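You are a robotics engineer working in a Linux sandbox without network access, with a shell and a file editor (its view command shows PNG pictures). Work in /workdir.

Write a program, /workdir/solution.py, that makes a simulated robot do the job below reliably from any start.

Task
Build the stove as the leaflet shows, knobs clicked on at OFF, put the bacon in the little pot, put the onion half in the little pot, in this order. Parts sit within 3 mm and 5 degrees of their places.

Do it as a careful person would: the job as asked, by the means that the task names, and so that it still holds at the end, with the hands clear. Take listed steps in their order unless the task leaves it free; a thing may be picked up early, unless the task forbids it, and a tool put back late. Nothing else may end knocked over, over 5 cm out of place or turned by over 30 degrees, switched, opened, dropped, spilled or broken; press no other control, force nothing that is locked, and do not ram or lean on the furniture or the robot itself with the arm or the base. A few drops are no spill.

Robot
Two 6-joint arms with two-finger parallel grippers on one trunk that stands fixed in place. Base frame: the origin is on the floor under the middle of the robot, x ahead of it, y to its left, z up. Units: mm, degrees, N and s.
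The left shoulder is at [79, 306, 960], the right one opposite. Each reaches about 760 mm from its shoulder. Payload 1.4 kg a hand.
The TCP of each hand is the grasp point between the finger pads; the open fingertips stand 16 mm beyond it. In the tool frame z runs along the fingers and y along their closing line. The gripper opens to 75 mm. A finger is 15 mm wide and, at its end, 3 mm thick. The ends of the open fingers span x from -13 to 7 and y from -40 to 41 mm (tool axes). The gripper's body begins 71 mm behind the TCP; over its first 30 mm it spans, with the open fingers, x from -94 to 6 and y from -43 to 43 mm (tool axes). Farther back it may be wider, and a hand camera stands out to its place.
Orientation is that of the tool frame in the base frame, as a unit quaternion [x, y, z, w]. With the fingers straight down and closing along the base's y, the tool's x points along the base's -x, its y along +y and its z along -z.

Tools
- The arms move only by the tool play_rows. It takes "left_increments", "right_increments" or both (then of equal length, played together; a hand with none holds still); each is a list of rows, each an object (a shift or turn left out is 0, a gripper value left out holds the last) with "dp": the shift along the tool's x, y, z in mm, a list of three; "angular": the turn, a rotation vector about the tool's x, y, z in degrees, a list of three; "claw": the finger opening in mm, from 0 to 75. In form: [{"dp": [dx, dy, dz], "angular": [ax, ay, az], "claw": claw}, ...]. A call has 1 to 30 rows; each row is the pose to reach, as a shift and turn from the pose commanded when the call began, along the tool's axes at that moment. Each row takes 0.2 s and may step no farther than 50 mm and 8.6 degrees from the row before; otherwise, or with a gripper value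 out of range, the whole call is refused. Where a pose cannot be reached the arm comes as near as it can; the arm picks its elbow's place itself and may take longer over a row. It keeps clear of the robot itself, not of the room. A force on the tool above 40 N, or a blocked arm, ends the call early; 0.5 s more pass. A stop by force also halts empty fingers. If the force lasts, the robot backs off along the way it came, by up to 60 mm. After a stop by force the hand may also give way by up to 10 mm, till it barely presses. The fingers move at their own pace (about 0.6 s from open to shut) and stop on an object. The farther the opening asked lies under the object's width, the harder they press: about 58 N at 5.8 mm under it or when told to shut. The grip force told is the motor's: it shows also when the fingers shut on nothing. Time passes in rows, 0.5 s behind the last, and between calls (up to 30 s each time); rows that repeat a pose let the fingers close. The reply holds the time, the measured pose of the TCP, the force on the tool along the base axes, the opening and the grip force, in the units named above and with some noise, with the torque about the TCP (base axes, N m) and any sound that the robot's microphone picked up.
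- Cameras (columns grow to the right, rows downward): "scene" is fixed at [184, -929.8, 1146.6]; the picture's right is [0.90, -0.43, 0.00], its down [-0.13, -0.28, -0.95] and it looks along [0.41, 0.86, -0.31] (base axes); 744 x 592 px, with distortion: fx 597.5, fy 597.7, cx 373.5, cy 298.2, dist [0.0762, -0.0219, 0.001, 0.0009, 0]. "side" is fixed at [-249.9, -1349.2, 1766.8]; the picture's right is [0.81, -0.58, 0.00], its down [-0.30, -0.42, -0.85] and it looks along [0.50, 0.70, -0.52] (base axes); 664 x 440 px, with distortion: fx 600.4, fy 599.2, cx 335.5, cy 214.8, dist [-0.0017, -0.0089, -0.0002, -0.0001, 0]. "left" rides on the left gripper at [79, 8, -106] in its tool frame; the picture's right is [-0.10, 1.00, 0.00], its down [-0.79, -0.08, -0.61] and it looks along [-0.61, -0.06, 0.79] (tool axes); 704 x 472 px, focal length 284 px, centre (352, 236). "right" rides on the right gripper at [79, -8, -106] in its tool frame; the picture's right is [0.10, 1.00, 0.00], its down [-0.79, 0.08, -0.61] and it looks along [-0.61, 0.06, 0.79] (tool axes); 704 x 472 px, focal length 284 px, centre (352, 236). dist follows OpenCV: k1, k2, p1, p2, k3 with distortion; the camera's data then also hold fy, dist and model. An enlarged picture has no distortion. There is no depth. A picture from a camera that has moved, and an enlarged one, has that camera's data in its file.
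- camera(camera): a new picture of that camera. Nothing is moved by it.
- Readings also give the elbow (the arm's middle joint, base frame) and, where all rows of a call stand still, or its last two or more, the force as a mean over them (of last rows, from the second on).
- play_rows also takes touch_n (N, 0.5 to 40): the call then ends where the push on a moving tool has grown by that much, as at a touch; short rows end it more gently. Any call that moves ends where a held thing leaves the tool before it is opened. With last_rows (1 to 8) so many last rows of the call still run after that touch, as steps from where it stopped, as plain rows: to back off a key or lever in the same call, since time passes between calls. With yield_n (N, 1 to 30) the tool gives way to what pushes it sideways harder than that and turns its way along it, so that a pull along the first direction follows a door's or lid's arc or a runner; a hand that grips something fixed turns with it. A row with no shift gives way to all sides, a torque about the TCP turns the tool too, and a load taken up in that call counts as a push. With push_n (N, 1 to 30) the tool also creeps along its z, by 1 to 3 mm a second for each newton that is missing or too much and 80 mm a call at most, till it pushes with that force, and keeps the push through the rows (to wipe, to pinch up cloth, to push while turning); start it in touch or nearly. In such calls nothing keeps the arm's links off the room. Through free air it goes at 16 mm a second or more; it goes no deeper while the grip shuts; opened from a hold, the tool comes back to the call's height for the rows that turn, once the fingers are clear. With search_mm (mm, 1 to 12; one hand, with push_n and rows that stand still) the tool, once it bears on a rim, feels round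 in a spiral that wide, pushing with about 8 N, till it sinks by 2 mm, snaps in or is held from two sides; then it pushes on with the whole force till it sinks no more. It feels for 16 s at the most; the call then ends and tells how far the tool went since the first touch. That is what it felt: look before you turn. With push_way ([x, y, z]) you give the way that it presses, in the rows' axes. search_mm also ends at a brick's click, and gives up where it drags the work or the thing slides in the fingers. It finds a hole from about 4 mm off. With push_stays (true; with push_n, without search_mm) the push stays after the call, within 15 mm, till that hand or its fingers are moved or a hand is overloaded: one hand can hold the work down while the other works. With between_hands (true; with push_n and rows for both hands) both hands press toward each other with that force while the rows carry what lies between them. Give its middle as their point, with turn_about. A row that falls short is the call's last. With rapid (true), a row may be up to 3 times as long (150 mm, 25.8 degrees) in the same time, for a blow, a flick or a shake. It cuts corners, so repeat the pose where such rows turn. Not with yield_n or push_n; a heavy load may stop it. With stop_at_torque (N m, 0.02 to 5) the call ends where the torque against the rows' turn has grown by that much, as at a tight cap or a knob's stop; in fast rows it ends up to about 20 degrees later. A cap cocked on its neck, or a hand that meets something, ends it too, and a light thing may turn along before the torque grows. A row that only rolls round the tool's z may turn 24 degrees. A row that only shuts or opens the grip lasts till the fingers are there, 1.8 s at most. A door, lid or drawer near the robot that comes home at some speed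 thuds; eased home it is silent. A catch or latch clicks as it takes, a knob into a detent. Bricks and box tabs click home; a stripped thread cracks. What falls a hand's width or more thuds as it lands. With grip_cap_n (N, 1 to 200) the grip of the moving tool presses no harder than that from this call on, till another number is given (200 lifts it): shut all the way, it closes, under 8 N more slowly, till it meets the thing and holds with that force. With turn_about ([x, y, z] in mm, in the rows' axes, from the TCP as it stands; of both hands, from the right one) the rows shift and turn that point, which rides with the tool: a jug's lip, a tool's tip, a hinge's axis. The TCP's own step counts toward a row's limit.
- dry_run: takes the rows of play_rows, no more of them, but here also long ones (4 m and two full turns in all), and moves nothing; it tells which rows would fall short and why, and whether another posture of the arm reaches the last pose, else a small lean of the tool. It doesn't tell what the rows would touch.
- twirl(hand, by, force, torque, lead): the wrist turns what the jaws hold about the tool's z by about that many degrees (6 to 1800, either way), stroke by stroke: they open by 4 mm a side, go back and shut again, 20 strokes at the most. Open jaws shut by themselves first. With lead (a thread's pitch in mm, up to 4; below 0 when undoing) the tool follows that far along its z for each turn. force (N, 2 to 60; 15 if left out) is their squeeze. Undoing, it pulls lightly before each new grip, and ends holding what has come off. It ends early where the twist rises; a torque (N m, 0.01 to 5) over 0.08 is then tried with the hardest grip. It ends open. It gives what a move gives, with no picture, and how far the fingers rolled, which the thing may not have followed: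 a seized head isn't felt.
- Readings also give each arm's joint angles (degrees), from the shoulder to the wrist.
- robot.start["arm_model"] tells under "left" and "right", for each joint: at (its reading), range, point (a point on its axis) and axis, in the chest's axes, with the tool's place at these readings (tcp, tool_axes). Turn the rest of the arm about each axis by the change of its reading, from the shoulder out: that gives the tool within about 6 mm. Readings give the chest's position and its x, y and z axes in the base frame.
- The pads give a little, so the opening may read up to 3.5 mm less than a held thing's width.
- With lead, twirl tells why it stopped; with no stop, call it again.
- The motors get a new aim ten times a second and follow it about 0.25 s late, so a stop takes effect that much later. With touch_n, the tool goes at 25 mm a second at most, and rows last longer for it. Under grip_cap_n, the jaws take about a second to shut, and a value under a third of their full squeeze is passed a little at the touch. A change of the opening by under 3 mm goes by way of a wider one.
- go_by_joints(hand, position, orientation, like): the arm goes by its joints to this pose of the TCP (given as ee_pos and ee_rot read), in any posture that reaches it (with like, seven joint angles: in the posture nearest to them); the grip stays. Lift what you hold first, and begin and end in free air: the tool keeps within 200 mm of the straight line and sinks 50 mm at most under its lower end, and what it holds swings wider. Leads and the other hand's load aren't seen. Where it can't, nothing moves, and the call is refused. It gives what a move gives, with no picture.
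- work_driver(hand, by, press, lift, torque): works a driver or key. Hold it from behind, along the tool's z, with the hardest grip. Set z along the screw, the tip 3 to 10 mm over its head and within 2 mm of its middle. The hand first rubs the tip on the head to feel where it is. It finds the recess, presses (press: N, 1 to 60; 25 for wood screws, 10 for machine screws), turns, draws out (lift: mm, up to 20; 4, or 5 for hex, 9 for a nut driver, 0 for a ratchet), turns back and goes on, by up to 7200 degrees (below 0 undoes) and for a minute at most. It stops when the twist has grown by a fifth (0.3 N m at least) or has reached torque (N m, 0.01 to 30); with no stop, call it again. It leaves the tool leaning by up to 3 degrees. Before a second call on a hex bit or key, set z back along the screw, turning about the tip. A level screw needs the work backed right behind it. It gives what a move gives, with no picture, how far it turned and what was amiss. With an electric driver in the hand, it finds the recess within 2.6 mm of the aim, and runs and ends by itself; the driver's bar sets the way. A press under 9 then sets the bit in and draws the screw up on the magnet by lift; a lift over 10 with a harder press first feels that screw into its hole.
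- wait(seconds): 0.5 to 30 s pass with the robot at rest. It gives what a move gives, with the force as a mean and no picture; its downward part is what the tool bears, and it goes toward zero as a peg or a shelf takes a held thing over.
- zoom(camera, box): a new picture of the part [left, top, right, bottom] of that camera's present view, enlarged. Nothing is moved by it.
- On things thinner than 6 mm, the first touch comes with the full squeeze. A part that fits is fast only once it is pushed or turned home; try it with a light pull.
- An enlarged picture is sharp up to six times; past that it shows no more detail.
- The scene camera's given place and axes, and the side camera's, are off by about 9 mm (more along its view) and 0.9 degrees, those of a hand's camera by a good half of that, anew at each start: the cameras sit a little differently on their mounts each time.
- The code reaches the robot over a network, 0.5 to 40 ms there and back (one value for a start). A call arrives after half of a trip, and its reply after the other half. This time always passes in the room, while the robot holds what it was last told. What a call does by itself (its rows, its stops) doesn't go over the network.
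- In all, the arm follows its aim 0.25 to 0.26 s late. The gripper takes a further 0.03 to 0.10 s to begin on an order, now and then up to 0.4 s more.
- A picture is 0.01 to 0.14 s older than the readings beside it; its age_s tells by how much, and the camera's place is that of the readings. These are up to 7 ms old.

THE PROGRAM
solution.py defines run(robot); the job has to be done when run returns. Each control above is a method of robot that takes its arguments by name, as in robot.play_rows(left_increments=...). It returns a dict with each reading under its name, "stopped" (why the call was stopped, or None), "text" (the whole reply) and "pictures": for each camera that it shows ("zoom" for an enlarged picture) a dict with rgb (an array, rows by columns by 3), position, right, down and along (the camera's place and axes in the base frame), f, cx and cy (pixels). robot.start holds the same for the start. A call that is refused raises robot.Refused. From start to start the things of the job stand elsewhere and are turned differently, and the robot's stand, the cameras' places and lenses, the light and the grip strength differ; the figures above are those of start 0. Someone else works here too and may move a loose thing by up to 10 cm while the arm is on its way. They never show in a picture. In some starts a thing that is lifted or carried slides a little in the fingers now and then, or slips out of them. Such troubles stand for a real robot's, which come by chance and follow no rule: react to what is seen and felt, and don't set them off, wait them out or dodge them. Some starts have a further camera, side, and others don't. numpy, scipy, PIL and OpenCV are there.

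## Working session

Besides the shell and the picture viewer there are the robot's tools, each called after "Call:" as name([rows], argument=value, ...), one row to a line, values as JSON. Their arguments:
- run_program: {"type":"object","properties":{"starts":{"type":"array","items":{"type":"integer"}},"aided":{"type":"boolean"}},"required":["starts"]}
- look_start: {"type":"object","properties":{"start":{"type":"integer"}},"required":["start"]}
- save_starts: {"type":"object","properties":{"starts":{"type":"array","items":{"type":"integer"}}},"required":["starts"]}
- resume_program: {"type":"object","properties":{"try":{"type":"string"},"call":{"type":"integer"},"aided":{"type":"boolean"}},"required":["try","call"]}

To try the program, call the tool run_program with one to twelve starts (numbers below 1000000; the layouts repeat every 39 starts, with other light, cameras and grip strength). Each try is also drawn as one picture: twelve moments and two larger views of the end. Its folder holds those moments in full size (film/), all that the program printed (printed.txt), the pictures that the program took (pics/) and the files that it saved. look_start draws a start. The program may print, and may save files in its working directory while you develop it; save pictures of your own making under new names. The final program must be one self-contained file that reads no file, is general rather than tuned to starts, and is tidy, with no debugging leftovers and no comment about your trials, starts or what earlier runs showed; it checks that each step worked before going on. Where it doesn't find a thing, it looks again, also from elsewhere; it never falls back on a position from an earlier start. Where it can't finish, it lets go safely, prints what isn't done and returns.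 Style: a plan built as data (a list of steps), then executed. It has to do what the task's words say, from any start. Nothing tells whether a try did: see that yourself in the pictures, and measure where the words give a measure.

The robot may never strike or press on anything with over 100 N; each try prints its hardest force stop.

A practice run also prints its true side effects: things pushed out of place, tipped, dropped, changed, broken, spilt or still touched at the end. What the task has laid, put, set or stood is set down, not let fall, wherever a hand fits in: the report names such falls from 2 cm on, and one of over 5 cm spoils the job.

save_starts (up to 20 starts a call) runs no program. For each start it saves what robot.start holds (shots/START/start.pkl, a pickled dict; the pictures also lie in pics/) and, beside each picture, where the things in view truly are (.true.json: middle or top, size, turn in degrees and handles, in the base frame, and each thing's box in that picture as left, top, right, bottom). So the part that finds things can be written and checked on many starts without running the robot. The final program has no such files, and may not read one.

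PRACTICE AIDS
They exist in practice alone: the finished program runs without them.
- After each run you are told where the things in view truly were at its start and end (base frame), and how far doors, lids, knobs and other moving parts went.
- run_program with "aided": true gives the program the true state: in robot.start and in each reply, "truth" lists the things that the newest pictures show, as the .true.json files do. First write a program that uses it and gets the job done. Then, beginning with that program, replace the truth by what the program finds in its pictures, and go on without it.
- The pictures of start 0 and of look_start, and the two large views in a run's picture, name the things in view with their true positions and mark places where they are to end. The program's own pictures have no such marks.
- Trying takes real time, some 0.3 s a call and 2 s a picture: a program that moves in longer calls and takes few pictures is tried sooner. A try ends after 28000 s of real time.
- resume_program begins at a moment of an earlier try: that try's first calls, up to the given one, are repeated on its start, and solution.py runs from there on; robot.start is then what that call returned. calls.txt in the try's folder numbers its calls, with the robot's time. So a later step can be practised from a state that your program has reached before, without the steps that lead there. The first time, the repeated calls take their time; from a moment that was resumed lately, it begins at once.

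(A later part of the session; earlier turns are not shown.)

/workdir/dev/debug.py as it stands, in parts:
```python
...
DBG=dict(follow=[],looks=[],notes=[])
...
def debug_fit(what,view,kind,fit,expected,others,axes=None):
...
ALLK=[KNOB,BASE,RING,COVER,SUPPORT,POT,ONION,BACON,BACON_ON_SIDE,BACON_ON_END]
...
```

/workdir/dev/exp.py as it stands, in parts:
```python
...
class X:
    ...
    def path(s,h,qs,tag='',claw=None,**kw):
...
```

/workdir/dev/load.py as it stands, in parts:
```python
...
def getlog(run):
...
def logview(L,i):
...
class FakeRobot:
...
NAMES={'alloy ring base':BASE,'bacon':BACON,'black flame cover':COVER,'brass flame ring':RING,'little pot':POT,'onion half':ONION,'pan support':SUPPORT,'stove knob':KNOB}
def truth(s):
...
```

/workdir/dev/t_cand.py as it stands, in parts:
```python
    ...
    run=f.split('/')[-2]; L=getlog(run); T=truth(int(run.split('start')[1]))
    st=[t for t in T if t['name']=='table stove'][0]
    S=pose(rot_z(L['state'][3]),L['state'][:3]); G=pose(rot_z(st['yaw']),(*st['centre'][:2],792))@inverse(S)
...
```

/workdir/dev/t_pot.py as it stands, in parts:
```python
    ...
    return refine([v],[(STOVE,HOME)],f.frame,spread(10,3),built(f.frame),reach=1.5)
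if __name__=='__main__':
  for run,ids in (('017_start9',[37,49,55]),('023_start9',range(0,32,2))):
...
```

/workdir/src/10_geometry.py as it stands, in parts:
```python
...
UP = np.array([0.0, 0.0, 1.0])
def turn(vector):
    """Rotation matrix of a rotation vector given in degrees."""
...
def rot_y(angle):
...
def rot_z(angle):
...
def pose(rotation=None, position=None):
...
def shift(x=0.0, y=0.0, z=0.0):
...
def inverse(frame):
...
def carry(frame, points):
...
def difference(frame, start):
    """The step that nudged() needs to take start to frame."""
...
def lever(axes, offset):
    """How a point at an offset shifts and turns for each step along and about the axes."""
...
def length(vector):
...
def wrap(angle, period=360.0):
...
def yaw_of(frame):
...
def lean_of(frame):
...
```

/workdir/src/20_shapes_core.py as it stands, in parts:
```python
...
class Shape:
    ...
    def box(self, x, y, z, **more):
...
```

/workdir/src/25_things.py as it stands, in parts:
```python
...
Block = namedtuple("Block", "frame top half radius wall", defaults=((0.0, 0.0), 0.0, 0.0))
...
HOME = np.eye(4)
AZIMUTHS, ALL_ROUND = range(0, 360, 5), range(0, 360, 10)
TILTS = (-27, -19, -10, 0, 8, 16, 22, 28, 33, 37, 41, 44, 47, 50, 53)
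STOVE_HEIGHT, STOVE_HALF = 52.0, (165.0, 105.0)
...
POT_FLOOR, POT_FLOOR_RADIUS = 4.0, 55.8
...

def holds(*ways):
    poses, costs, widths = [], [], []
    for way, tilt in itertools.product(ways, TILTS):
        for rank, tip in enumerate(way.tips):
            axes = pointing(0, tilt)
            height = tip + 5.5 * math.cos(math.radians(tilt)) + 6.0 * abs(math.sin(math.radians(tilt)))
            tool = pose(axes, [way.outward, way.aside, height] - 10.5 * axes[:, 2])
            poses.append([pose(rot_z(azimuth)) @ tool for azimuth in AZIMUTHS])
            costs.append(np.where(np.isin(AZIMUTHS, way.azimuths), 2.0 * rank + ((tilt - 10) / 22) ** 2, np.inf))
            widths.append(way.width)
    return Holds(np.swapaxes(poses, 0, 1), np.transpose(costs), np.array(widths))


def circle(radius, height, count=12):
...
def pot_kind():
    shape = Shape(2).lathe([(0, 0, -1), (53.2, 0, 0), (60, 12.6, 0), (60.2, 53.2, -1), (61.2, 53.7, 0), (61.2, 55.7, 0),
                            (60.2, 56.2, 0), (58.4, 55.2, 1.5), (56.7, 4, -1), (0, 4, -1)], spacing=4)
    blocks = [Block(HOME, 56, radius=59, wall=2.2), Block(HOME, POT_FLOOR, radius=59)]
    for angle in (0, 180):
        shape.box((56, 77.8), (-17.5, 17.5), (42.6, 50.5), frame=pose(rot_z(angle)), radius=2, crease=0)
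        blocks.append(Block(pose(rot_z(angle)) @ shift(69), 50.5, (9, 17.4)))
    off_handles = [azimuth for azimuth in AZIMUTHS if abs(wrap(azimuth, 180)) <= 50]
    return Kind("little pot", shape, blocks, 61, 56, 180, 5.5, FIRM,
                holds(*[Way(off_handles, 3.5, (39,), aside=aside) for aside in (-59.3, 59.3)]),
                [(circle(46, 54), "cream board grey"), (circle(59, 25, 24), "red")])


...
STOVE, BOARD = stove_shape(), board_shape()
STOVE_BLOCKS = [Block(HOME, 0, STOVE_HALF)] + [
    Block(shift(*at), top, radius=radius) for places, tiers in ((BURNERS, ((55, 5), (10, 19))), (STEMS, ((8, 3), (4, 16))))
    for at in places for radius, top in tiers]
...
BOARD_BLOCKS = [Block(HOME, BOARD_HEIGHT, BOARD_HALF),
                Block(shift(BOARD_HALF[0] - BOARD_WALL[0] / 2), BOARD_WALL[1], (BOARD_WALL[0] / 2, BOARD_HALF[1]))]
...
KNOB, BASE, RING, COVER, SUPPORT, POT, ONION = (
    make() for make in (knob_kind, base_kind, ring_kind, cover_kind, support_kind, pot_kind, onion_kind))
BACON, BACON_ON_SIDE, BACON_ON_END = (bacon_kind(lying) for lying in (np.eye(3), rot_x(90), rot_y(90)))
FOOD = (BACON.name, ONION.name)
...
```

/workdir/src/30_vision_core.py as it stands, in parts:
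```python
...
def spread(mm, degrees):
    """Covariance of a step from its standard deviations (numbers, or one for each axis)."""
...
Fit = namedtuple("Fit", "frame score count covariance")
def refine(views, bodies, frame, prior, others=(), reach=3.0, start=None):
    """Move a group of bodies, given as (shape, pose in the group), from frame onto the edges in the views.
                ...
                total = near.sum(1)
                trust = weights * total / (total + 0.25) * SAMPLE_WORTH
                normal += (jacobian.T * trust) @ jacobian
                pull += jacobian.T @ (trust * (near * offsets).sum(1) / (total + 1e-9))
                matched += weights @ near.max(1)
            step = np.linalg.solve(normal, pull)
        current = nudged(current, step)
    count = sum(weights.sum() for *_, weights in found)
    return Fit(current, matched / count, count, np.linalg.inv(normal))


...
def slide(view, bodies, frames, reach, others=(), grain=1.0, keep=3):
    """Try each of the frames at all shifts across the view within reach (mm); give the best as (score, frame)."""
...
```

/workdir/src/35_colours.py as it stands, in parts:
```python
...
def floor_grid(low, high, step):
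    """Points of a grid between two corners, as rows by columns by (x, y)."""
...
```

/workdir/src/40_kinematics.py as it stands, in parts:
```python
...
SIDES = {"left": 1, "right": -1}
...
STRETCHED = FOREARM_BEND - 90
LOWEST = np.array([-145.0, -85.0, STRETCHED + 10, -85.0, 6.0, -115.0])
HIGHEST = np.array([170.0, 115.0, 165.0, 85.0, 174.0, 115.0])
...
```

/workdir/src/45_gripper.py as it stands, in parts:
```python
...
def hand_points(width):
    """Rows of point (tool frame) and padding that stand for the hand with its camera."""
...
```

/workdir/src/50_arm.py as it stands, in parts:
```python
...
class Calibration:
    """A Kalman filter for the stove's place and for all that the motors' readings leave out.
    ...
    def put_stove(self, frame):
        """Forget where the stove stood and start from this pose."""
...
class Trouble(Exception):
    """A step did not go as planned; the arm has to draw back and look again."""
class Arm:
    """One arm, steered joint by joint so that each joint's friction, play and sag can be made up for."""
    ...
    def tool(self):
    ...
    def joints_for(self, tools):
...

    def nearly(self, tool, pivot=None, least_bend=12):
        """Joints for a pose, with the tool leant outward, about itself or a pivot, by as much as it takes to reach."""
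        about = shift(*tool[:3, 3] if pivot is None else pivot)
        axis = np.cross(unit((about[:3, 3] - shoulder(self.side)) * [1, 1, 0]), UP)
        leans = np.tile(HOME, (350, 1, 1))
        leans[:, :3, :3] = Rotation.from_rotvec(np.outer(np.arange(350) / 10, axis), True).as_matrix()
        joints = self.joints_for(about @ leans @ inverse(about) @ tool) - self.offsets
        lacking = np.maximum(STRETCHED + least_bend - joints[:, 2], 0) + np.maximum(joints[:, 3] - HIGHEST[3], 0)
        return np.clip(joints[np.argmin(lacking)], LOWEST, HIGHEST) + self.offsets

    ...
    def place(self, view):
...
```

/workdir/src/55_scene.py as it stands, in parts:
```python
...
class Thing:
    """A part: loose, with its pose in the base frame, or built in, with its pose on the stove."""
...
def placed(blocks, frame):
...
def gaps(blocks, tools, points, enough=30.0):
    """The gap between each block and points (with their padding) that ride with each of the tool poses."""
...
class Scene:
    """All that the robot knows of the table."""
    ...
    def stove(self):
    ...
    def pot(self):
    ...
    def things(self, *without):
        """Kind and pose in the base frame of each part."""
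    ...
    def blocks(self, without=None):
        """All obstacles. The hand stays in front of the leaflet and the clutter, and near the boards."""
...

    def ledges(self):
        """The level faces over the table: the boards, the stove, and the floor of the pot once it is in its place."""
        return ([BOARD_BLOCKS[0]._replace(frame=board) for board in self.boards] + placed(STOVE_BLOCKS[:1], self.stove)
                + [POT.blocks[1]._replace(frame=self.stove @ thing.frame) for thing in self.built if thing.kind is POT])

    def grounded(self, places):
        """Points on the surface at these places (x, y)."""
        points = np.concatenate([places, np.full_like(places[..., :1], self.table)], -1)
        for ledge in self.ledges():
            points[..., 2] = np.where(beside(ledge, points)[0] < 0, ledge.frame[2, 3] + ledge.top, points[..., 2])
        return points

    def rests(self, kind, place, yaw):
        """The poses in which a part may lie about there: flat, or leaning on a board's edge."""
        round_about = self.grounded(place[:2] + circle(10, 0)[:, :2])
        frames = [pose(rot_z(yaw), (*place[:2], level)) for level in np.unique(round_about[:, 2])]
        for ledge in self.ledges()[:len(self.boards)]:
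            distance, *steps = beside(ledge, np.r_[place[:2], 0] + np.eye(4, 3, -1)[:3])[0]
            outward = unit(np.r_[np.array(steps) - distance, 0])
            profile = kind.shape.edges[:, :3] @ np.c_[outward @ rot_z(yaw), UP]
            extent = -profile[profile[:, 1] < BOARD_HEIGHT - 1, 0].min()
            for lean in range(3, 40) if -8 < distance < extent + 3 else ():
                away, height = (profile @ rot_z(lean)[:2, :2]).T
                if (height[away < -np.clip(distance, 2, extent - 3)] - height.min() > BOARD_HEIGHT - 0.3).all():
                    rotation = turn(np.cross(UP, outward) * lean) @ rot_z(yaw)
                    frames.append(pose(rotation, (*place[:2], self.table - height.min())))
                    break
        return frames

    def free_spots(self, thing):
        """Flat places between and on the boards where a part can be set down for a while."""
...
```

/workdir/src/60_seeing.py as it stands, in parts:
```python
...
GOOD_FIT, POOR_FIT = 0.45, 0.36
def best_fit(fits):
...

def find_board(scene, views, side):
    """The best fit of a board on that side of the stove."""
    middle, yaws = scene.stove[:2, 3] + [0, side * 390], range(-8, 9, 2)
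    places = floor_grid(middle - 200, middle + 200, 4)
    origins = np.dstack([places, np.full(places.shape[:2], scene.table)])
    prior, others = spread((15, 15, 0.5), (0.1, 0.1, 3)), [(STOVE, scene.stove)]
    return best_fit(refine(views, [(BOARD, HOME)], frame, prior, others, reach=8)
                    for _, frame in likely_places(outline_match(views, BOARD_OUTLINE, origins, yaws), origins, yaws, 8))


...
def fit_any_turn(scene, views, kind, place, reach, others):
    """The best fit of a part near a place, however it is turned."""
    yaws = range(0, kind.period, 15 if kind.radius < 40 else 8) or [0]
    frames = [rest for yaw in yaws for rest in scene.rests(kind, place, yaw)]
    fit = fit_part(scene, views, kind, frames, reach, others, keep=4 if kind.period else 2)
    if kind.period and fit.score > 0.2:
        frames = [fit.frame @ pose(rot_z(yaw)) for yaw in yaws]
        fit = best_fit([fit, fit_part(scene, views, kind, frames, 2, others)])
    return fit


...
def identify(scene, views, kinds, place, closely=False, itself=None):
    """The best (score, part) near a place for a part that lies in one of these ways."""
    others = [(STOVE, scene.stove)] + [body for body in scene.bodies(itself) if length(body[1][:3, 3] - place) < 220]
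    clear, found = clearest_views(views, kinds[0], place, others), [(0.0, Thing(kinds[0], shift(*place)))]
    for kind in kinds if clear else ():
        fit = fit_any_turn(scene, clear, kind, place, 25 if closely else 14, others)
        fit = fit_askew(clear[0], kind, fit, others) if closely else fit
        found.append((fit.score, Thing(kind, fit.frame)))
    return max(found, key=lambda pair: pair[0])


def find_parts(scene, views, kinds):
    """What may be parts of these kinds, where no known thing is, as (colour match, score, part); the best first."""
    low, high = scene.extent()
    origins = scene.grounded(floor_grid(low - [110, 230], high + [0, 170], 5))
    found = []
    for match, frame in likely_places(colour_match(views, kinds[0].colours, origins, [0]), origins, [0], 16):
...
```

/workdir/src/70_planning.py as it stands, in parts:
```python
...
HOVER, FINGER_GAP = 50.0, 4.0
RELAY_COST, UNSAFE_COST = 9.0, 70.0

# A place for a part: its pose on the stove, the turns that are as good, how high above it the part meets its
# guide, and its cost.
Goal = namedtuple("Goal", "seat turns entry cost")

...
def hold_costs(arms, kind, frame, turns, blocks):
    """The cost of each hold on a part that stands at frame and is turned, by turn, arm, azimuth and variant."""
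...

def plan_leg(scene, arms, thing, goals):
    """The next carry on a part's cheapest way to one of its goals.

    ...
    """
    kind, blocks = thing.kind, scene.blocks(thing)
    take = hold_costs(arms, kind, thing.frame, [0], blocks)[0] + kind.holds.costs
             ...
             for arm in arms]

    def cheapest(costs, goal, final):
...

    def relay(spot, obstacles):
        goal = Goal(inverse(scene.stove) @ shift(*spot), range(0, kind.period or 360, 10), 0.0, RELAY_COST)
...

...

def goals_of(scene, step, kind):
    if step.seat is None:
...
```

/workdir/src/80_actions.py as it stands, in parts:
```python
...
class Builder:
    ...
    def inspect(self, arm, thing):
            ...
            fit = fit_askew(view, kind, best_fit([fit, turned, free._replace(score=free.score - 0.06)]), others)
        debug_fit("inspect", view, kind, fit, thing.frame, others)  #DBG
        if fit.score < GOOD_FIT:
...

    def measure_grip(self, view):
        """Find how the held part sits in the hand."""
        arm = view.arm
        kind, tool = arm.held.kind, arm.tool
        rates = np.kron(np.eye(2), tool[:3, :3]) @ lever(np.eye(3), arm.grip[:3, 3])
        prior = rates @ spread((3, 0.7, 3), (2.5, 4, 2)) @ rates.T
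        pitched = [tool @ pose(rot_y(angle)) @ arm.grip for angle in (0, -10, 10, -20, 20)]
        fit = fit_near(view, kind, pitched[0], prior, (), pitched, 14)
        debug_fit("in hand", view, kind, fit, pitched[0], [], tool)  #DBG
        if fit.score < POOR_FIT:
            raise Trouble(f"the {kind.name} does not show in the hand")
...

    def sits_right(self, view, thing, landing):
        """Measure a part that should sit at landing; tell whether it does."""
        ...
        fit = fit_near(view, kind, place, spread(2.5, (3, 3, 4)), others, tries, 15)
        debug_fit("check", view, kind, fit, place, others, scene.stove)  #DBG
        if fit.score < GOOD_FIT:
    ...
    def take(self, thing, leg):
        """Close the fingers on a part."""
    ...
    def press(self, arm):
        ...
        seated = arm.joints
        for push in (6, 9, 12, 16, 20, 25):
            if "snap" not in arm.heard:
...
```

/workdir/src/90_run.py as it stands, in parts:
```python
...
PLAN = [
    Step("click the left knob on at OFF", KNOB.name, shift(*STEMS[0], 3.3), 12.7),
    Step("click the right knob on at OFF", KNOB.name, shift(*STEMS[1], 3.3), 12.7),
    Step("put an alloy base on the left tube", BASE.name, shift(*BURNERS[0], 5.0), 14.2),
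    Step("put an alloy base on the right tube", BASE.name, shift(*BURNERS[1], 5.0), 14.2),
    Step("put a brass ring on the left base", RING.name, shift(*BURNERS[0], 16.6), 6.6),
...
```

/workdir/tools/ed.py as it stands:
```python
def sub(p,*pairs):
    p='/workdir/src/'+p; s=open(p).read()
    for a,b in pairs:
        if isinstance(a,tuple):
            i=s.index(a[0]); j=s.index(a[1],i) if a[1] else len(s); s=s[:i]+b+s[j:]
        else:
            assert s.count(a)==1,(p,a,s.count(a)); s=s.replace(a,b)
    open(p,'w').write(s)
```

```bash
cd /workdir; export OMP_NUM_THREADS=1 OPENBLAS_NUM_THREADS=1; python - <<'E'
import sys; sys.path.insert(0,'tools')
from ed import sub
sub('25_things.py',("shape.box((56, 77.8), (-17.5, 17.5)","shape.box((58.6, 77.8), (-17.5, 17.5)"))
E
cat > dev/t_yaw.py <<'E'
exec(open('/workdir/dev/load.py').read())
SH=[k.shape for k in ALLK]+[STOVE,BOARD]
def sweep(v,frame,others,base=0.3):
    prior=spread(0.3,(0.2,0.2,4))
    fits=[refine([v],[(POT.shape,HOME)],frame@pose(rot_z(y)),prior,others,reach=2) for y in range(0,180,6)]
    return fits
for run in sys.argv[1:]:
    L=getlog(run); s=int(run.split('start')[1]); T=[t for t in truth(s) if t['name']=='little pot'][0]
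    print(run,'true yaw',T['yaw']%180)
    for f in L['fits']:
        if ALLK[f['kind']] is POT and f['what']!='in hand' and f['score']>.4:
            v=logview(L,f['i']); v.frame=f['view']; others=[(SH[j],fr) for j,fr in f['others']]; t0=time.time()
            fits=sweep(v,f['frame'],others); out=[]
            for base in (.2,.3,.4):
                w=np.array([(x.score-base)*x.count for x in fits]); y=np.array([yaw_of(x.frame)%180 for x in fits]); k=w.argmax()
                out.append('%5.1f m%4.1f'%(y[k],w[k]-w[np.abs(wrap(y-y[k],180))>10].max()))
            print('  ',f['what'],f['i'],'logged %5.1f'%(yaw_of(f['frame'])%180),' | '.join(out),'%.2f %d %.1fs'%(fits[k].score,fits[k].count,time.time()-t0))
E
python dev/t_yaw.py 024_start1 024_start3 & python dev/t_yaw.py 024_start5 024_start4 024_start0 > /tmp/o2; wait; cat /tmp/o2
```

```text
024_start1 true yaw 178.0
   examine 14 logged 178.9 178.8 m23.9 | 178.8 m24.0 | 178.8 m24.0 0.68 322 0.4s
   inspect 46 logged 178.2  87.2 m 5.5 |  87.2 m 5.8 |  87.2 m 4.7 0.63 293 0.6s
   examine 50 logged 127.5 127.5 m18.3 | 127.5 m18.9 | 127.5 m19.5 0.65 315 0.3s
   inspect 51 logged 158.6 127.6 m19.1 | 127.6 m15.9 | 127.6 m12.6 0.66 302 0.6s
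   inspect 52 logged 110.8 127.9 m 8.2 | 127.9 m 8.2 | 127.9 m 7.6 0.64 284 0.6s
   inspect 53 logged  68.1 112.9 m 2.5 | 112.9 m 2.4 | 112.9 m 2.3 0.64 198 0.5s
   inspect 54 logged  22.3 127.8 m 5.6 | 127.8 m 4.2 | 127.8 m 2.8 0.63 308 0.6s
   inspect 55 logged 155.4 127.4 m 6.6 | 127.4 m 6.9 | 127.4 m 7.2 0.57 291 0.6s
   inspect 56 logged 128.0 128.0 m 1.5 | 128.0 m 3.0 | 128.0 m 4.5 0.64 282 0.6s
   inspect 57 logged  76.0 127.9 m22.9 | 127.9 m19.3 | 127.9 m13.2 0.64 316 0.6s
   inspect 58 logged  24.1 128.1 m11.7 | 128.1 m 9.7 | 128.1 m 7.7 0.66 308 0.6s
   inspect 59 logged  31.4  28.4 m 0.7 |  28.4 m 3.9 |  28.4 m 6.0 0.63 255 0.6s
   inspect 60 logged  30.1  44.6 m 2.8 |  44.6 m 1.8 |  44.6 m 0.1 0.61 285 0.6s
   check 62 logged 104.3  11.6 m20.9 |  11.6 m17.7 |  11.6 m14.3 0.54 311 0.6s
   check 63 logged  96.9  25.3 m 1.5 |  25.3 m 2.6 |  25.3 m 3.5 0.58 262 0.6s
   inspect 64 logged 106.6  11.6 m 7.9 |  11.6 m 8.0 |  11.6 m 8.0 0.58 282 0.6s
024_start3 true yaw 90.0
   examine 14 logged  90.3  90.3 m34.6 |  90.3 m35.4 |  90.3 m35.1 0.70 278 0.3s
   inspect 46 logged  90.6  90.7 m 8.6 |  90.7 m 8.1 |  90.7 m 7.4 0.68 271 0.6s
   inspect 48 logged 130.0  97.3 m 6.3 |  97.3 m 6.5 |  97.3 m 6.7 0.62 292 0.6s
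   inspect 49 logged   0.6  98.4 m20.5 |  98.4 m20.9 |  98.4 m21.4 0.68 307 0.6s
   inspect 50 logged  98.2  98.2 m29.3 |  98.2 m29.1 |  98.2 m28.8 0.67 304 0.6s
   inspect 51 logged 114.7 115.6 m 2.3 | 115.6 m 3.8 | 115.6 m 4.6 0.66 236 0.6s
   check 53 logged  78.4  78.4 m25.8 |  78.4 m25.8 |  78.4 m24.8 0.68 291 0.6s
   check 54 logged  77.8  77.7 m 8.5 |  77.7 m11.4 |  77.7 m13.9 0.60 270 0.6s
   inspect 55 logged  77.0  77.0 m32.8 |  77.0 m30.0 |  77.0 m27.3 0.66 308 0.6s
   check 57 logged  90.4  90.3 m19.3 |  90.3 m19.1 |  90.3 m18.8 0.66 293 0.6s
   check 64 logged  90.8  91.1 m23.8 |  91.1 m23.5 |  91.1 m23.1 0.66 291 0.6s
024_start5 true yaw 35.0
   examine 14 logged  35.5  35.5 m27.6 |  35.5 m26.4 |  35.5 m25.2 0.64 295 0.4s
   inspect 47 logged 175.7  35.2 m 7.0 |  35.2 m 4.1 |  35.2 m 1.1 0.62 304 0.6s
   inspect 48 logged 107.7  35.7 m12.4 |  35.7 m11.3 |  35.7 m 8.6 0.65 298 0.6s
   inspect 49 logged 153.7  35.3 m10.7 |  35.3 m 9.6 |  35.3 m 8.5 0.63 302 0.6s
   inspect 50 logged  10.7  10.9 m 4.0 |  10.9 m 4.8 |  10.9 m 5.1 0.64 295 0.6s
   inspect 51 logged  35.1  35.1 m18.6 |  35.1 m16.6 |  35.1 m14.6 0.59 310 0.7s
   inspect 52 logged 164.1 108.7 m 1.8 | 108.7 m 1.3 | 108.7 m 0.9 0.62 297 0.7s
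   inspect 53 logged  90.9  35.7 m25.8 |  35.7 m22.3 |  35.7 m18.7 0.66 303 0.7s
   inspect 54 logged  96.9  35.9 m 5.7 |  35.9 m 4.2 |  35.9 m 2.6 0.66 287 0.7s
   examine 58 logged  36.6  36.6 m33.8 |  36.6 m33.9 |  36.6 m33.9 0.68 289 0.3s
   inspect 59 logged 168.3  35.9 m11.1 |  35.9 m10.4 |  35.9 m 8.5 0.59 323 0.7s
   check 61 logged  97.5 137.9 m31.4 | 137.9 m30.5 | 137.9 m29.6 0.66 301 0.6s
   check 62 logged  84.6 138.5 m22.0 | 138.5 m23.5 | 138.5 m25.0 0.66 298 0.6s
   inspect 63 logged  68.2 137.7 m27.8 | 137.7 m26.2 | 137.7 m23.9 0.69 301 0.6s
   check 65 logged  95.2 162.2 m26.2 | 162.2 m26.0 | 162.2 m25.8 0.62 299 0.6s
   check 66 logged  81.0 162.9 m12.1 | 162.9 m12.2 | 162.9 m11.1 0.57 293 0.6s
   inspect 67 logged  80.6 162.1 m37.6 | 162.1 m37.2 | 162.1 m36.8 0.69 304 0.6s
024_start4 true yaw 11.0
   examine 14 logged  11.4  11.4 m29.7 |  11.4 m28.1 |  11.4 m26.4 0.60 289 0.3s
   inspect 49 logged  11.1  11.1 m16.2 |  11.1 m15.0 |  11.1 m13.8 0.61 282 0.6s
   inspect 51 logged  80.1  80.1 m21.6 |  80.1 m21.0 |  80.1 m20.3 0.62 319 0.6s
   check 53 logged  90.1  90.1 m18.8 |  90.1 m19.9 |  90.1 m20.9 0.62 291 0.6s
   check 54 logged  90.4  90.4 m25.8 |  90.4 m26.5 |  90.4 m25.6 0.59 290 0.6s
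   check 63 logged  91.6  91.9 m13.1 |  91.9 m14.7 |  91.9 m16.3 0.60 273 0.6s
   check 64 logged  91.8  91.8 m27.4 |  91.8 m28.6 |  91.8 m29.8 0.61 289 0.6s
   inspect 65 logged  91.8  91.3 m30.5 |  91.3 m30.5 |  91.3 m29.0 0.62 320 0.6s
   check 67 logged  89.0  89.0 m15.9 |  89.0 m17.8 |  89.0 m18.9 0.59 285 0.6s
   check 68 logged  90.9  90.9 m30.0 |  90.9 m29.9 |  90.9 m29.0 0.59 250 0.5s
   inspect 69 logged  88.8  88.8 m23.0 |  88.8 m22.2 |  88.8 m21.4 0.61 320 0.6s
   check 71 logged  90.2  90.1 m18.3 |  90.1 m18.8 |  90.1 m19.4 0.62 301 0.6s
024_start0 true yaw 139.0
   examine 14 logged 138.7 138.6 m18.2 | 138.6 m19.7 | 138.6 m21.0 0.62 311 0.3s
   inspect 60 logged 138.3 138.3 m19.5 | 138.3 m20.0 | 138.3 m20.5 0.64 291 0.6s
   inspect 62 logged  89.2  89.8 m15.4 |  89.8 m12.8 |  89.8 m10.0 0.65 283 0.6s
   check 64 logged  94.1  93.8 m 7.5 |  93.8 m 9.2 |  93.8 m10.8 0.55 270 0.5s
```

```bash
cd /workdir; export OMP_NUM_THREADS=1 OPENBLAS_NUM_THREADS=1; python - <<'E'
exec(open('/workdir/dev/load.py').read())
for run in sorted(glob.glob('runs/0[12]*/log.pkl')):
    L=pickle.load(open(run,'rb'))
    if not isinstance(L,dict) or 'calls' not in L: continue
    for i,(name,kw,rep) in enumerate(L['calls']):
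        if rep.get('stopped') and 'left the tool' in rep['stopped']:
            h='left' if 'left_increments' in kw else 'right'
            r=L['calls'][i-1][2]; n=L['calls'][i+1][2]
            print(run[5:-8],r[h+'_ee_pos'],rep[h+'_ee_pos'],rep[h+'_width'],rep['stopped'][:18],len(kw[h+'_increments']),rep.get('heard'),n.get('heard'),round(rep['clock']-r['clock'],1))
E
python dev/t_fits.py 024_start3 47 52 56; cp view/f.png view/g1.png; python dev/t_fits.py 024_start4 50 52 66; cp view/f.png view/g2.png; python - <<'E'
import cv2,numpy as np
cv2.imwrite('/workdir/view/f.png',np.vstack([cv2.imread(f'/workdir/view/g{i}.png') for i in (1,2)]))
E
```

```text
015_start12 [268.0, 83.7, 766.0] [276.4, 83.4, 876.4] 0.0 stopped in row 10  23 None None 2.5
015_start9 [266.9, -103.5, 771.6] [272.4, -106.3, 881.5] 0.0 stopped in row 9 ( 23 None None 2.3
017_start12 [404.7, 478.4, 798.4] [415.7, 479.8, 932.3] 0.1 stopped in row 10  29 None None 2.5
017_start4 [454.3, -100.7, 809.1] [467.9, -100.5, 943.0] 0.0 stopped in row 11  21 None None 2.6
024_start1 [604.3, -241.6, 796.7] [617.9, -245.5, 952.5] 0.2 stopped in row 11  28 None None 2.6
024_start3 [595.4, -39.3, 805.5] [609.4, -52.4, 929.3] 0.0 stopped in row 13  27 None None 3.1
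024_start4 [559.5, 453.1, 769.3] [567.2, 443.4, 864.9] 0.0 stopped in row 11  17 None None 2.7
```

View /workdir/view/f.png

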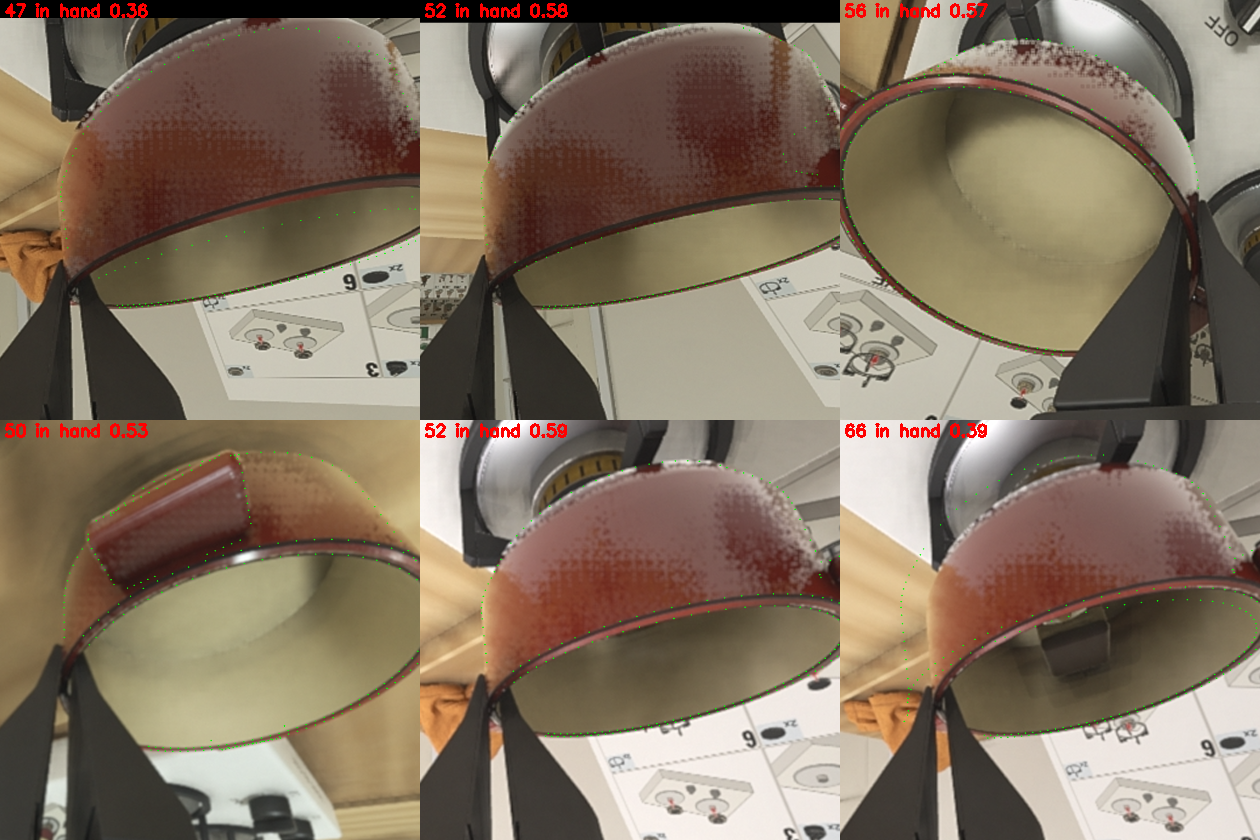

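```bash
cd /workdir; cp -r src /tmp/src_024; python - <<'E'
import sys; sys.path.insert(0,'tools')
from ed import sub
sub('40_kinematics.py',("STRETCHED + 10, -85.0","STRETCHED + 25, -85.0"))
sub('50_arm.py',("pivot=None, least_bend=12):","pivot=None, least_bend=25):"))
sub('30_vision_core.py',("return Fit(current, matched / count, count,","return Fit(current, matched / max(count, 40), count,"))
sub('55_scene.py',(('    def ledges(self):','    def grounded('),'''    def ledges(self):
        """The level faces over the table on which a part may lie: the boards, the stove and what is built on it."""
        built = [Block(self.stove @ thing.frame, POT_FLOOR if thing.kind is POT else thing.kind.height,
                       radius=thing.kind.radius) for thing in self.built if thing.kind.name not in FOOD]
        return [BOARD_BLOCKS[0]._replace(frame=at) for at in self.boards] + placed(STOVE_BLOCKS, self.stove) + built

'''),
("round_about = self.grounded(place[:2] + circle(10, 0)[:, :2])","round_about = self.grounded(place[:2] + np.vstack([circle(11, 0), 0 * UP])[:, :2])"))
sub('60_seeing.py',
('def find_board(','''def fit_in_hand(view, kind, tool, grip):
    """The fit of a held part, which may have turned or slid between the pads."""
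    def refined(expected, start, freedom):
        rates = np.kron(np.eye(2), tool[:3, :3]) @ lever(np.eye(3), expected[:3, 3])
        prior = rates @ spread((3 * freedom, 0.7, 3 * freedom), (2.5, 4 * freedom, 2.5)) @ rates.T
        return refine([view], bodies, tool @ expected, prior, reach=2.5, start=start)

    bodies = [(kind.shape, HOME)]
    fits = [refined(grip, None, 1)]
    if fits[0].score < GOOD_FIT + 0.18:
        turns = itertools.product((0, -4, 4), sorted(range(-24, 25, 4), key=abs), (0, -4, 4))
        tries = [tool @ pose(turn(angles)) @ grip for angles in turns]
        fits += [refined(grip, start, 3) for reach in (3, 14) for _, start in slide(view, bodies, tries, reach, keep=5)]
    return best_fit(fit for fit in fits if abs((inverse(tool) @ fit.frame @ inverse(grip))[1, 3]) < 3.5)


def fit_handles(views, fit, others, known=None):
    """The pot's fit turned to where its handles show clearly; else as it is known to be turned, or with a poor score."""
    bodies, fixed = [(POT.shape, HOME)], spread(0.3, (0.2, 0.2, 4))
    fits = [refine(views, bodies, fit.frame @ pose(rot_z(yaw)), fixed, others, reach=2) for yaw in range(0, 180, 6)]
    worths, yaws = np.array([((turned.score - 0.3) * turned.count, yaw_of(turned.frame)) for turned in fits]).T
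    best = np.argmax(worths)
    if worths[best] > worths[np.abs(wrap(yaws - yaws[best], 180)) > 10].max() + 8:
        return refine(views, bodies, fits[best].frame, spread(1.5, (0.5, 0.5, 2)), others, reach=1.5)
    if known is not None and length((fit.frame - known)[:2, 3]) < 8:
        return fit._replace(frame=fit.frame @ pose(rot_z(yaw_of(known) - yaw_of(fit.frame))))
    return fit._replace(score=min(fit.score, POOR_FIT))


def find_board('''),
('''    if kind.period and fit.score > 0.2:
''','''    if kind.period and kind is not POT and fit.score > 0.2:
'''),
('''        found.append((fit.score, Thing(kind, fit.frame)))''','''        fit = fit_handles(clear, fit, others) if kind is POT and fit.score > 0.3 else fit
        found.append((fit.score, Thing(kind, fit.frame)))'''),
("floor_grid(low - [110, 230], high + [0, 170], 5)","floor_grid((max(low[0] - 110, 180), low[1] - 230), high + [0, 170], 5)"))
sub('80_actions.py',
('''        debug_fit("inspect"''','''        if kind is POT:
            fit = fit_handles([view], fit, others, thing.frame)
        debug_fit("inspect"'''),
(('    def measure_grip(','    def sits_right('),'''    def measure_grip(self, view):
        """Find how the held part sits in the hand."""
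        arm = view.arm
        fit = fit_in_hand(view, arm.held.kind, arm.tool, arm.grip)
        debug_fit("in hand", view, arm.held.kind, fit, arm.tool @ arm.grip, [], arm.tool)  #DBG
        if fit.score < GOOD_FIT:
            raise Trouble(f"the {arm.held.kind.name} does not show in the hand")
        arm.grip = inverse(arm.tool) @ fit.frame

'''),
('''        debug_fit("check", view, kind, fit, place, others, scene.stove)''','''        if kind is POT:
            fit = fit_handles([view], fit, others)
        debug_fit("check", view, kind, fit, place, others, scene.stove)'''),
("(6, 9, 12, 16, 20, 25)","(6, 9, 11)"))
E
cat tools/ed.py; cat > dev/t_hand.py <<'E'
exec(open('/workdir/dev/load.py').read())
for run in sys.argv[1:]:
    L=getlog(run)
    for f in L['fits']:
        if f['what']=='in hand':
            v=logview(L,f['i']); v.frame=f['view']; tool=v.frame@inverse(v.l['mount']); k=ALLK[f['kind']]; t0=time.time()
            grip=inverse(tool)@f['expected']; fit=fit_in_hand(v,k,tool,grip)
            d=difference(fit.frame,f['frame'])
            if k is POT or length(d[:3])>.6 or length(d[3:5])>1.5 or fit.score<.55: print(run,f['i'],k.name,'old %.2f new %.2f'%(f['score'],fit.score),'n %d'%fit.count,'moved',difference(inverse(tool)@fit.frame@inverse(grip),HOME),'vs old',d[:3],'%.1fs'%(time.time()-t0))
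E
export OMP_NUM_THREADS=1 OPENBLAS_NUM_THREADS=1; python dev/t_hand.py 024_start{0,1,2} & python dev/t_hand.py 024_start{3,4,5} >/tmp/o2; wait; cat /tmp/o2
```

```text
def sub(p,*pairs):
    p='/workdir/src/'+p; s=open(p).read()
    for a,b in pairs:
        if isinstance(a,tuple):
            i=s.index(a[0]); j=s.index(a[1],i) if a[1] else len(s); s=s[:i]+b+s[j:]
        else:
            assert s.count(a)==1,(p,a,s.count(a)); s=s.replace(a,b)
    open(p,'w').write(s)
024_start0 22 knob old 0.55 new 0.54 n 110 moved [-2.07  0.2   4.53  0.64 12.66 -0.31] vs old [-0.08  0.01  0.05] 0.4s
024_start0 37 alloy base old 0.53 new 0.53 n 209 moved [ 0.98 -0.68 -1.81  0.7   0.9   0.82] vs old [-0.12  0.    0.  ] 0.4s
024_start0 61 little pot old 0.58 new 0.58 n 250 moved [-1.65 -0.11  2.18 -0.1  -0.65  4.37] vs old [-0.02  0.02 -0.  ] 0.6s
024_start0 63 little pot old 0.53 new 0.54 n 200 moved [-1.99  0.39  2.16  1.53 -0.6   4.89] vs old [ 0.02 -0.06 -0.01] 0.5s
024_start0 66 bacon old 0.72 new 0.79 n 242 moved [ -0.81   2.52   9.78   8.77  10.82 -11.53] vs old [-0.65  0.08 -1.26] 0.3s
024_start1 61 little pot old 0.51 new 0.54 n 256 moved [ 2.07 -0.02 -1.63  3.14 -1.42 -4.89] vs old [-2.95 -4.   -0.78] 0.5s
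024_start3 47 little pot old 0.36 new 0.61 n 210 moved [ 3.57 -0.1  -1.8   3.98 -2.5  -1.9 ] vs old [-3.08  0.82 -1.14] 0.5s
024_start3 52 little pot old 0.58 new 0.58 n 226 moved [-1.17 -0.93 -1.28 -0.13 -0.29 -4.03] vs old [ 0.29 -0.06 -0.08] 0.6s
024_start3 56 little pot old 0.57 new 0.62 n 219 moved [ 1.62 -0.09  0.78 -2.48 -4.01 -2.15] vs old [ 0.07 -0.01 -0.06] 0.6s
024_start4 50 little pot old 0.53 new 0.58 n 272 moved [ 1.05  0.59  1.13  2.94 -0.12 -1.79] vs old [ 0.   -0.17  0.12] 0.6s
024_start4 52 little pot old 0.59 new 0.63 n 255 moved [-3.44 -0.91  1.28 -0.19 -0.08 -4.12] vs old [-0.03  0.01  0.01] 0.5s
024_start4 66 little pot old 0.39 new 0.63 n 263 moved [ 0.31  0.23  5.89  3.08 -1.88 -3.39] vs old [12.85  1.21 -5.11] 0.5s
024_start4 70 little pot old 0.59 new 0.64 n 253 moved [-2.41 -0.34 -0.03  1.51 -0.15 -2.67] vs old [ 0.14  0.03 -0.03] 0.5s
024_start5 60 little pot old 0.58 new 0.59 n 240 moved [-2.11  0.54  1.38 -0.24 -0.26  5.11] vs old [ 0.04  0.03 -0.03] 0.6s
024_start5 64 little pot old 0.54 new 0.59 n 236 moved [-1.13  0.13 -1.51 -3.49  0.55  2.  ] vs old [-0.03  0.    0.03] 0.5s
```

```bash
cd /workdir; python - <<'E'
import sys; sys.path.insert(0,'tools')
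from ed import sub
sub('25_things.py',("TILTS = (-27,","TILTS = (-45, -36, -27,"),
("def holds(*ways):","def holds(*ways, tilts=TILTS):"),("itertools.product(ways, TILTS)","itertools.product(ways, tilts)"),
("for aside in (-59.3, 59.3)]),","for aside in (-59.3, 59.3)], tilts=TILTS[4:]),"),
("Block(HOME, 56, radius=59, wall=2.2)","Block(HOME, 57, radius=59, wall=3.5)"))
sub('70_planning.py',
(('def plan_leg(','    kind, blocks'),'''def leant(kind, place, lean):
    """The pose of a part that touches down at a place with its top leant towards the robot."""
    rotation = rot_y(-lean)
    height = kind.radius * rotation[2, 0] + kind.height / 2 * rotation[2, 2]
    return pose(rotation, place + height * UP) @ shift(z=-kind.height / 2)


def plan_leg(scene, arms, thing, goals):
    """The next carry on a part's cheapest way to one of its goals.

    Where no hand can take it there in one hold, it is first set down where it can be taken anew.
    """
'''),
(('    def relay(','def goals_of('),'''    def relay(spot, lean, obstacles):
        seat, turns = leant(kind, spot, lean), range(0, 360 if lean else kind.period or 360, 10)
        there = hold_costs(arms, kind, shift(*spot), turns, obstacles)
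        onward = (there + finish).min((1, 2, 3), keepdims=True) + RELAY_COST + lean
        there = hold_costs(arms, kind, seat, turns, obstacles) if lean else there
        return cheapest(take + there + onward, Goal(inverse(scene.stove) @ seat, turns, 0.0, 0.0), False)

    for lean in (0, 20):
        if min(leg.cost for leg in legs) > take.min() + finish.min() + RELAY_COST + lean:
            bounds = sorted(((relay(spot, lean, []).cost, *spot) for spot in scene.free_spots(thing)))
            for bound, *spot in bounds[:25]:
                if bound + 2 < min(leg.cost for leg in legs):
                    legs.append(relay(np.array(spot), lean, blocks))
    return min(legs, key=lambda leg: leg.cost)


def goals_in_pot(scene, kind):
    """Places in the pot for a piece of food, with room left for another; low, level and far ones cost least."""
    floor = carry(scene.stove @ scene.pot.frame, POT_FLOOR * UP)
    inside = [(other, frame[:3, 3]) for other, frame in scene.things(*scene.loose) if other.name in FOOD]
    places = np.vstack([circle(POT_FLOOR_RADIUS - kind.radius - 4, 0), circle(19, 0)[:12 * bool(inside)]])
    goals = []
    for place, (drop, fall_cost), lean in itertools.product(places, DROPS, (0, 18, 36)):
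        touch = max((other.radius + kind.radius + 1 - length((there - floor - place)[:2]) for other, there in inside),
                    default=0)
        cost = max(touch, 0) ** 2 / 2 if inside else 1 - place[0] / length(place)
        seat = inverse(scene.stove) @ leant(kind, floor + place + drop * UP, lean)
        fall = carry(seat, UP * kind.height / 2)[2] - kind.height / 2 - scene.pot.frame[2, 3] - POT_FLOOR
        if fall < LONGEST_FALL:
            goals.append(Goal(seat, ALL_ROUND, POT.height - POT_FLOOR - drop, cost + fall_cost + lean / 2.5))
    return goals


'''),
("RELAY_COST, UNSAFE_COST = 9.0, 70.0\n","RELAY_COST, UNSAFE_COST = 9.0, 70.0\n\n# Heights above the pot's floor at which food may be let go where the hand does not fit in, with their costs.\nDROPS, LONGEST_FALL = ((0, 0), (7, 2), (14, 5), (24, 20), (32, 27), (39, 36)), 42\n"))
E
cat > dev/t_plan.py <<'E'
exec(open('/workdir/dev/load.py').read())
def truth_scene(s,off=(0,0,0)):
    S=pickle.load(open(f'/workdir/shots/{s}/start.pkl','rb')); cal=Calibration(); arms=[Arm(FakeRobot(S),h,cal) for h in SIDES]
    T=truth(s); st=[t for t in T if t['name']=='table stove'][0]; cal.put_stove(pose(rot_z(st['yaw']),(*st['centre'][:2],792))); scene=Scene(cal)
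    B={t['name']:t for t in T if 'board' in t['name']}
    l,r=B.get('stove grate board'),B.get('little pot board')
    c=st['centre']
    lp=l['centre'][:2] if l else ([r['centre'][0],r['centre'][1]+630] if r else [c[0]-35,c[1]+315]); rp=r['centre'][:2] if r else [lp[0],lp[1]-630]
    scene.boards=[shift(*lp,740),shift(*rp,740)]
    for t in T:
        if t['name'] in NAMES:
            k=NAMES[t['name']]
            if t['tilt']==90: k=BACON_ON_SIDE; t=dict(t,tilt=0,centre=t['centre'])
            R=scene.rests(k,np.array(t['centre']),t['yaw']); f=min(R,key=lambda f:abs(lean_of(f)-t['tilt'])+abs(carry(f,[0,0,k.height/2])[2]-t['centre'][2]))
            f[:3,3]+=t['centre']-carry(f,[0,0,k.height/2]); scene.loose.append(Thing(k,shift(*off)@f))
    scene.boards=[shift(*off)@b for b in scene.boards]; cal.state[:3]+=off
    return scene,arms
if __name__=='__main__':
  dx=float(([a[1:] for a in sys.argv[1:] if a[0]=='x']+[0])[0]); lim=float(([a[1:] for a in sys.argv[1:] if a[0]=='c']+[0])[0])
  for s in [int(a) for a in sys.argv[1:] if a.isdigit()]:
    scene,arms=truth_scene(s,(dx,0,0)); out=[]; t0=time.time()
    for step in PLAN[:-1]:
        cands=[t for t in scene.loose if t.kind.name==step.name]
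        txt=''; worst=0
        for n in range(3):
            def goals(k): return goals_of(scene,step,k)
            leg,thing=min(((plan_leg(scene,arms,t,goals(t.kind)),t) for t in cands),key=lambda p:p[0].cost); cands=[thing]; worst=max(worst,leg.cost)
            bl=scene.blocks(thing); a=thing.frame@leg.hold; b=scene.stove@leg.landing@leg.hold
            g=[gaps(bl,x[None],hand_points(leg.width+8)).min() for x in (a,b)]; q=[leg.arm.joints_for(x) for x in (a,b)]
            tilt=np.degrees(np.arctan2(leg.hold[2,0],-leg.hold[2,2]))
            txt+='%s%.0f t%.0f e%.0f/%.0f g%.0f/%.0f'%(leg.arm.hand[0].upper(),leg.cost,tilt,q[0][2],q[1][2],*g)+(' l%.0f'%lean_of(leg.landing) if lean_of(leg.landing)>1 else '')+('' if leg.final else '>')
            if step.seat is None and leg.final: txt+=' d%.0f'%(leg.landing[2,3]-53.9)+' @%.0f,%.0f'%tuple((scene.stove[:3,:3]@(leg.landing-scene.pot.frame)[:3,3])[:2])
            if leg.final:
                scene.loose.remove(thing); thing.frame=leg.landing; scene.built.append(thing)
                if step.seat is None: thing.frame=pose(rot_z(yaw_of(leg.landing)),(*carry(leg.landing,UP*14)[:2],53.9))
                break
            f=scene.stove@leg.landing; thing.frame=pose(rot_z(yaw_of(f)),scene.grounded(f[None,:2,3])[0])
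        if worst>lim or step.seat is None: out.append(step.name.split()[-1][:3]+':'+txt)
    print(s,'%.0fs'%(time.time()-t0),' | '.join(out),flush=True)
E
export OMP_NUM_THREADS=1 OPENBLAS_NUM_THREADS=1; timeout 560 python dev/t_plan.py c22 x10 0 4 6 1 7 & timeout 560 python dev/t_plan.py c22 x-20 2 16 17 12 11 10 > /tmp/o2; wait; cat /tmp/o2
```

```text
0 11s pot:R23 t-44 e58/67 g28/23>R9 t-53 e120/51 g9/30 | bac:R24 t-44 e129/51 g14/4 l18 d14 @31,-7 | hal:R41 t-50 e120/48 g2/3 d32 @-18,-5
4 7s bac:L6 t-41 e90/59 g8/8 d-0 @27,-7 | hal:R31 t-8 e68/66 g2/2>L20 t-28 e65/49 g4/2 d14 @-18,5
6 5s bac:L11 t-47 e54/53 g4/6 d-0 @27,-7 | hal:L30 t-37 e55/52 g4/3 d24 @-18,5
1 7s bac:R12 t-47 e137/55 g8/5 d-0 @20,20 | hal:R26 t-16 e105/111 g3/2>L14 t-44 e101/54 g3/4 d7 @8,-29
7 4s bac:R12 t-47 e150/55 g8/5 d-0 @20,20 | hal:L15 t-47 e51/60 g2/4 d7 @8,-29
2 21s kno:R42 t45 e111/80 g3/6 l20>L4 t-8 e68/85 g4/7 | rin:L49 t10 e130/96 g-2/3 | cov:R52 t45 e128/87 g0/6 l20>L4 t-8 e65/117 g3/7 | bac:L13 t-47 e50/149 g12/10 d-0 @27,-7 | hal:R19 t-8 e132/121 g2/2>L8 t-8 e70/117 g2/4 d7 @-18,5
16 11s kno:R42 t36 e115/109 g-0/7>L5 t-16 e68/115 g4/7 | bac:R15 t10 e131/53 g13/3 d-0 @-20,20 | hal:L10 t-37 e50/103 g2/6 d7 @13,-13
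17 7s bac:L6 t-33 e96/106 g8/6 d-0 @27,-7 | hal:L13 t-22 e49/103 g4/4 d14 @-18,5
12 11s bac:R20 t27 e125/78 g3/8>L6 t-28 e81/86 g8/3 d-0 @27,-7 | hal:R12 t-16 e140/58 g2/2 d7 @-18,-5
11 6s bac:L6 t-37 e62/118 g10/5 d-0 @27,-7 | hal:L8 t-8 e54/93 g2/4 d7 @-18,5
10 11s bac:L5 t-33 e105/105 g8/6 d-0 @27,-7 | hal:R19 t-0 e129/86 g2/2>L8 t-8 e73/83 g2/4 d7 @-18,5
```

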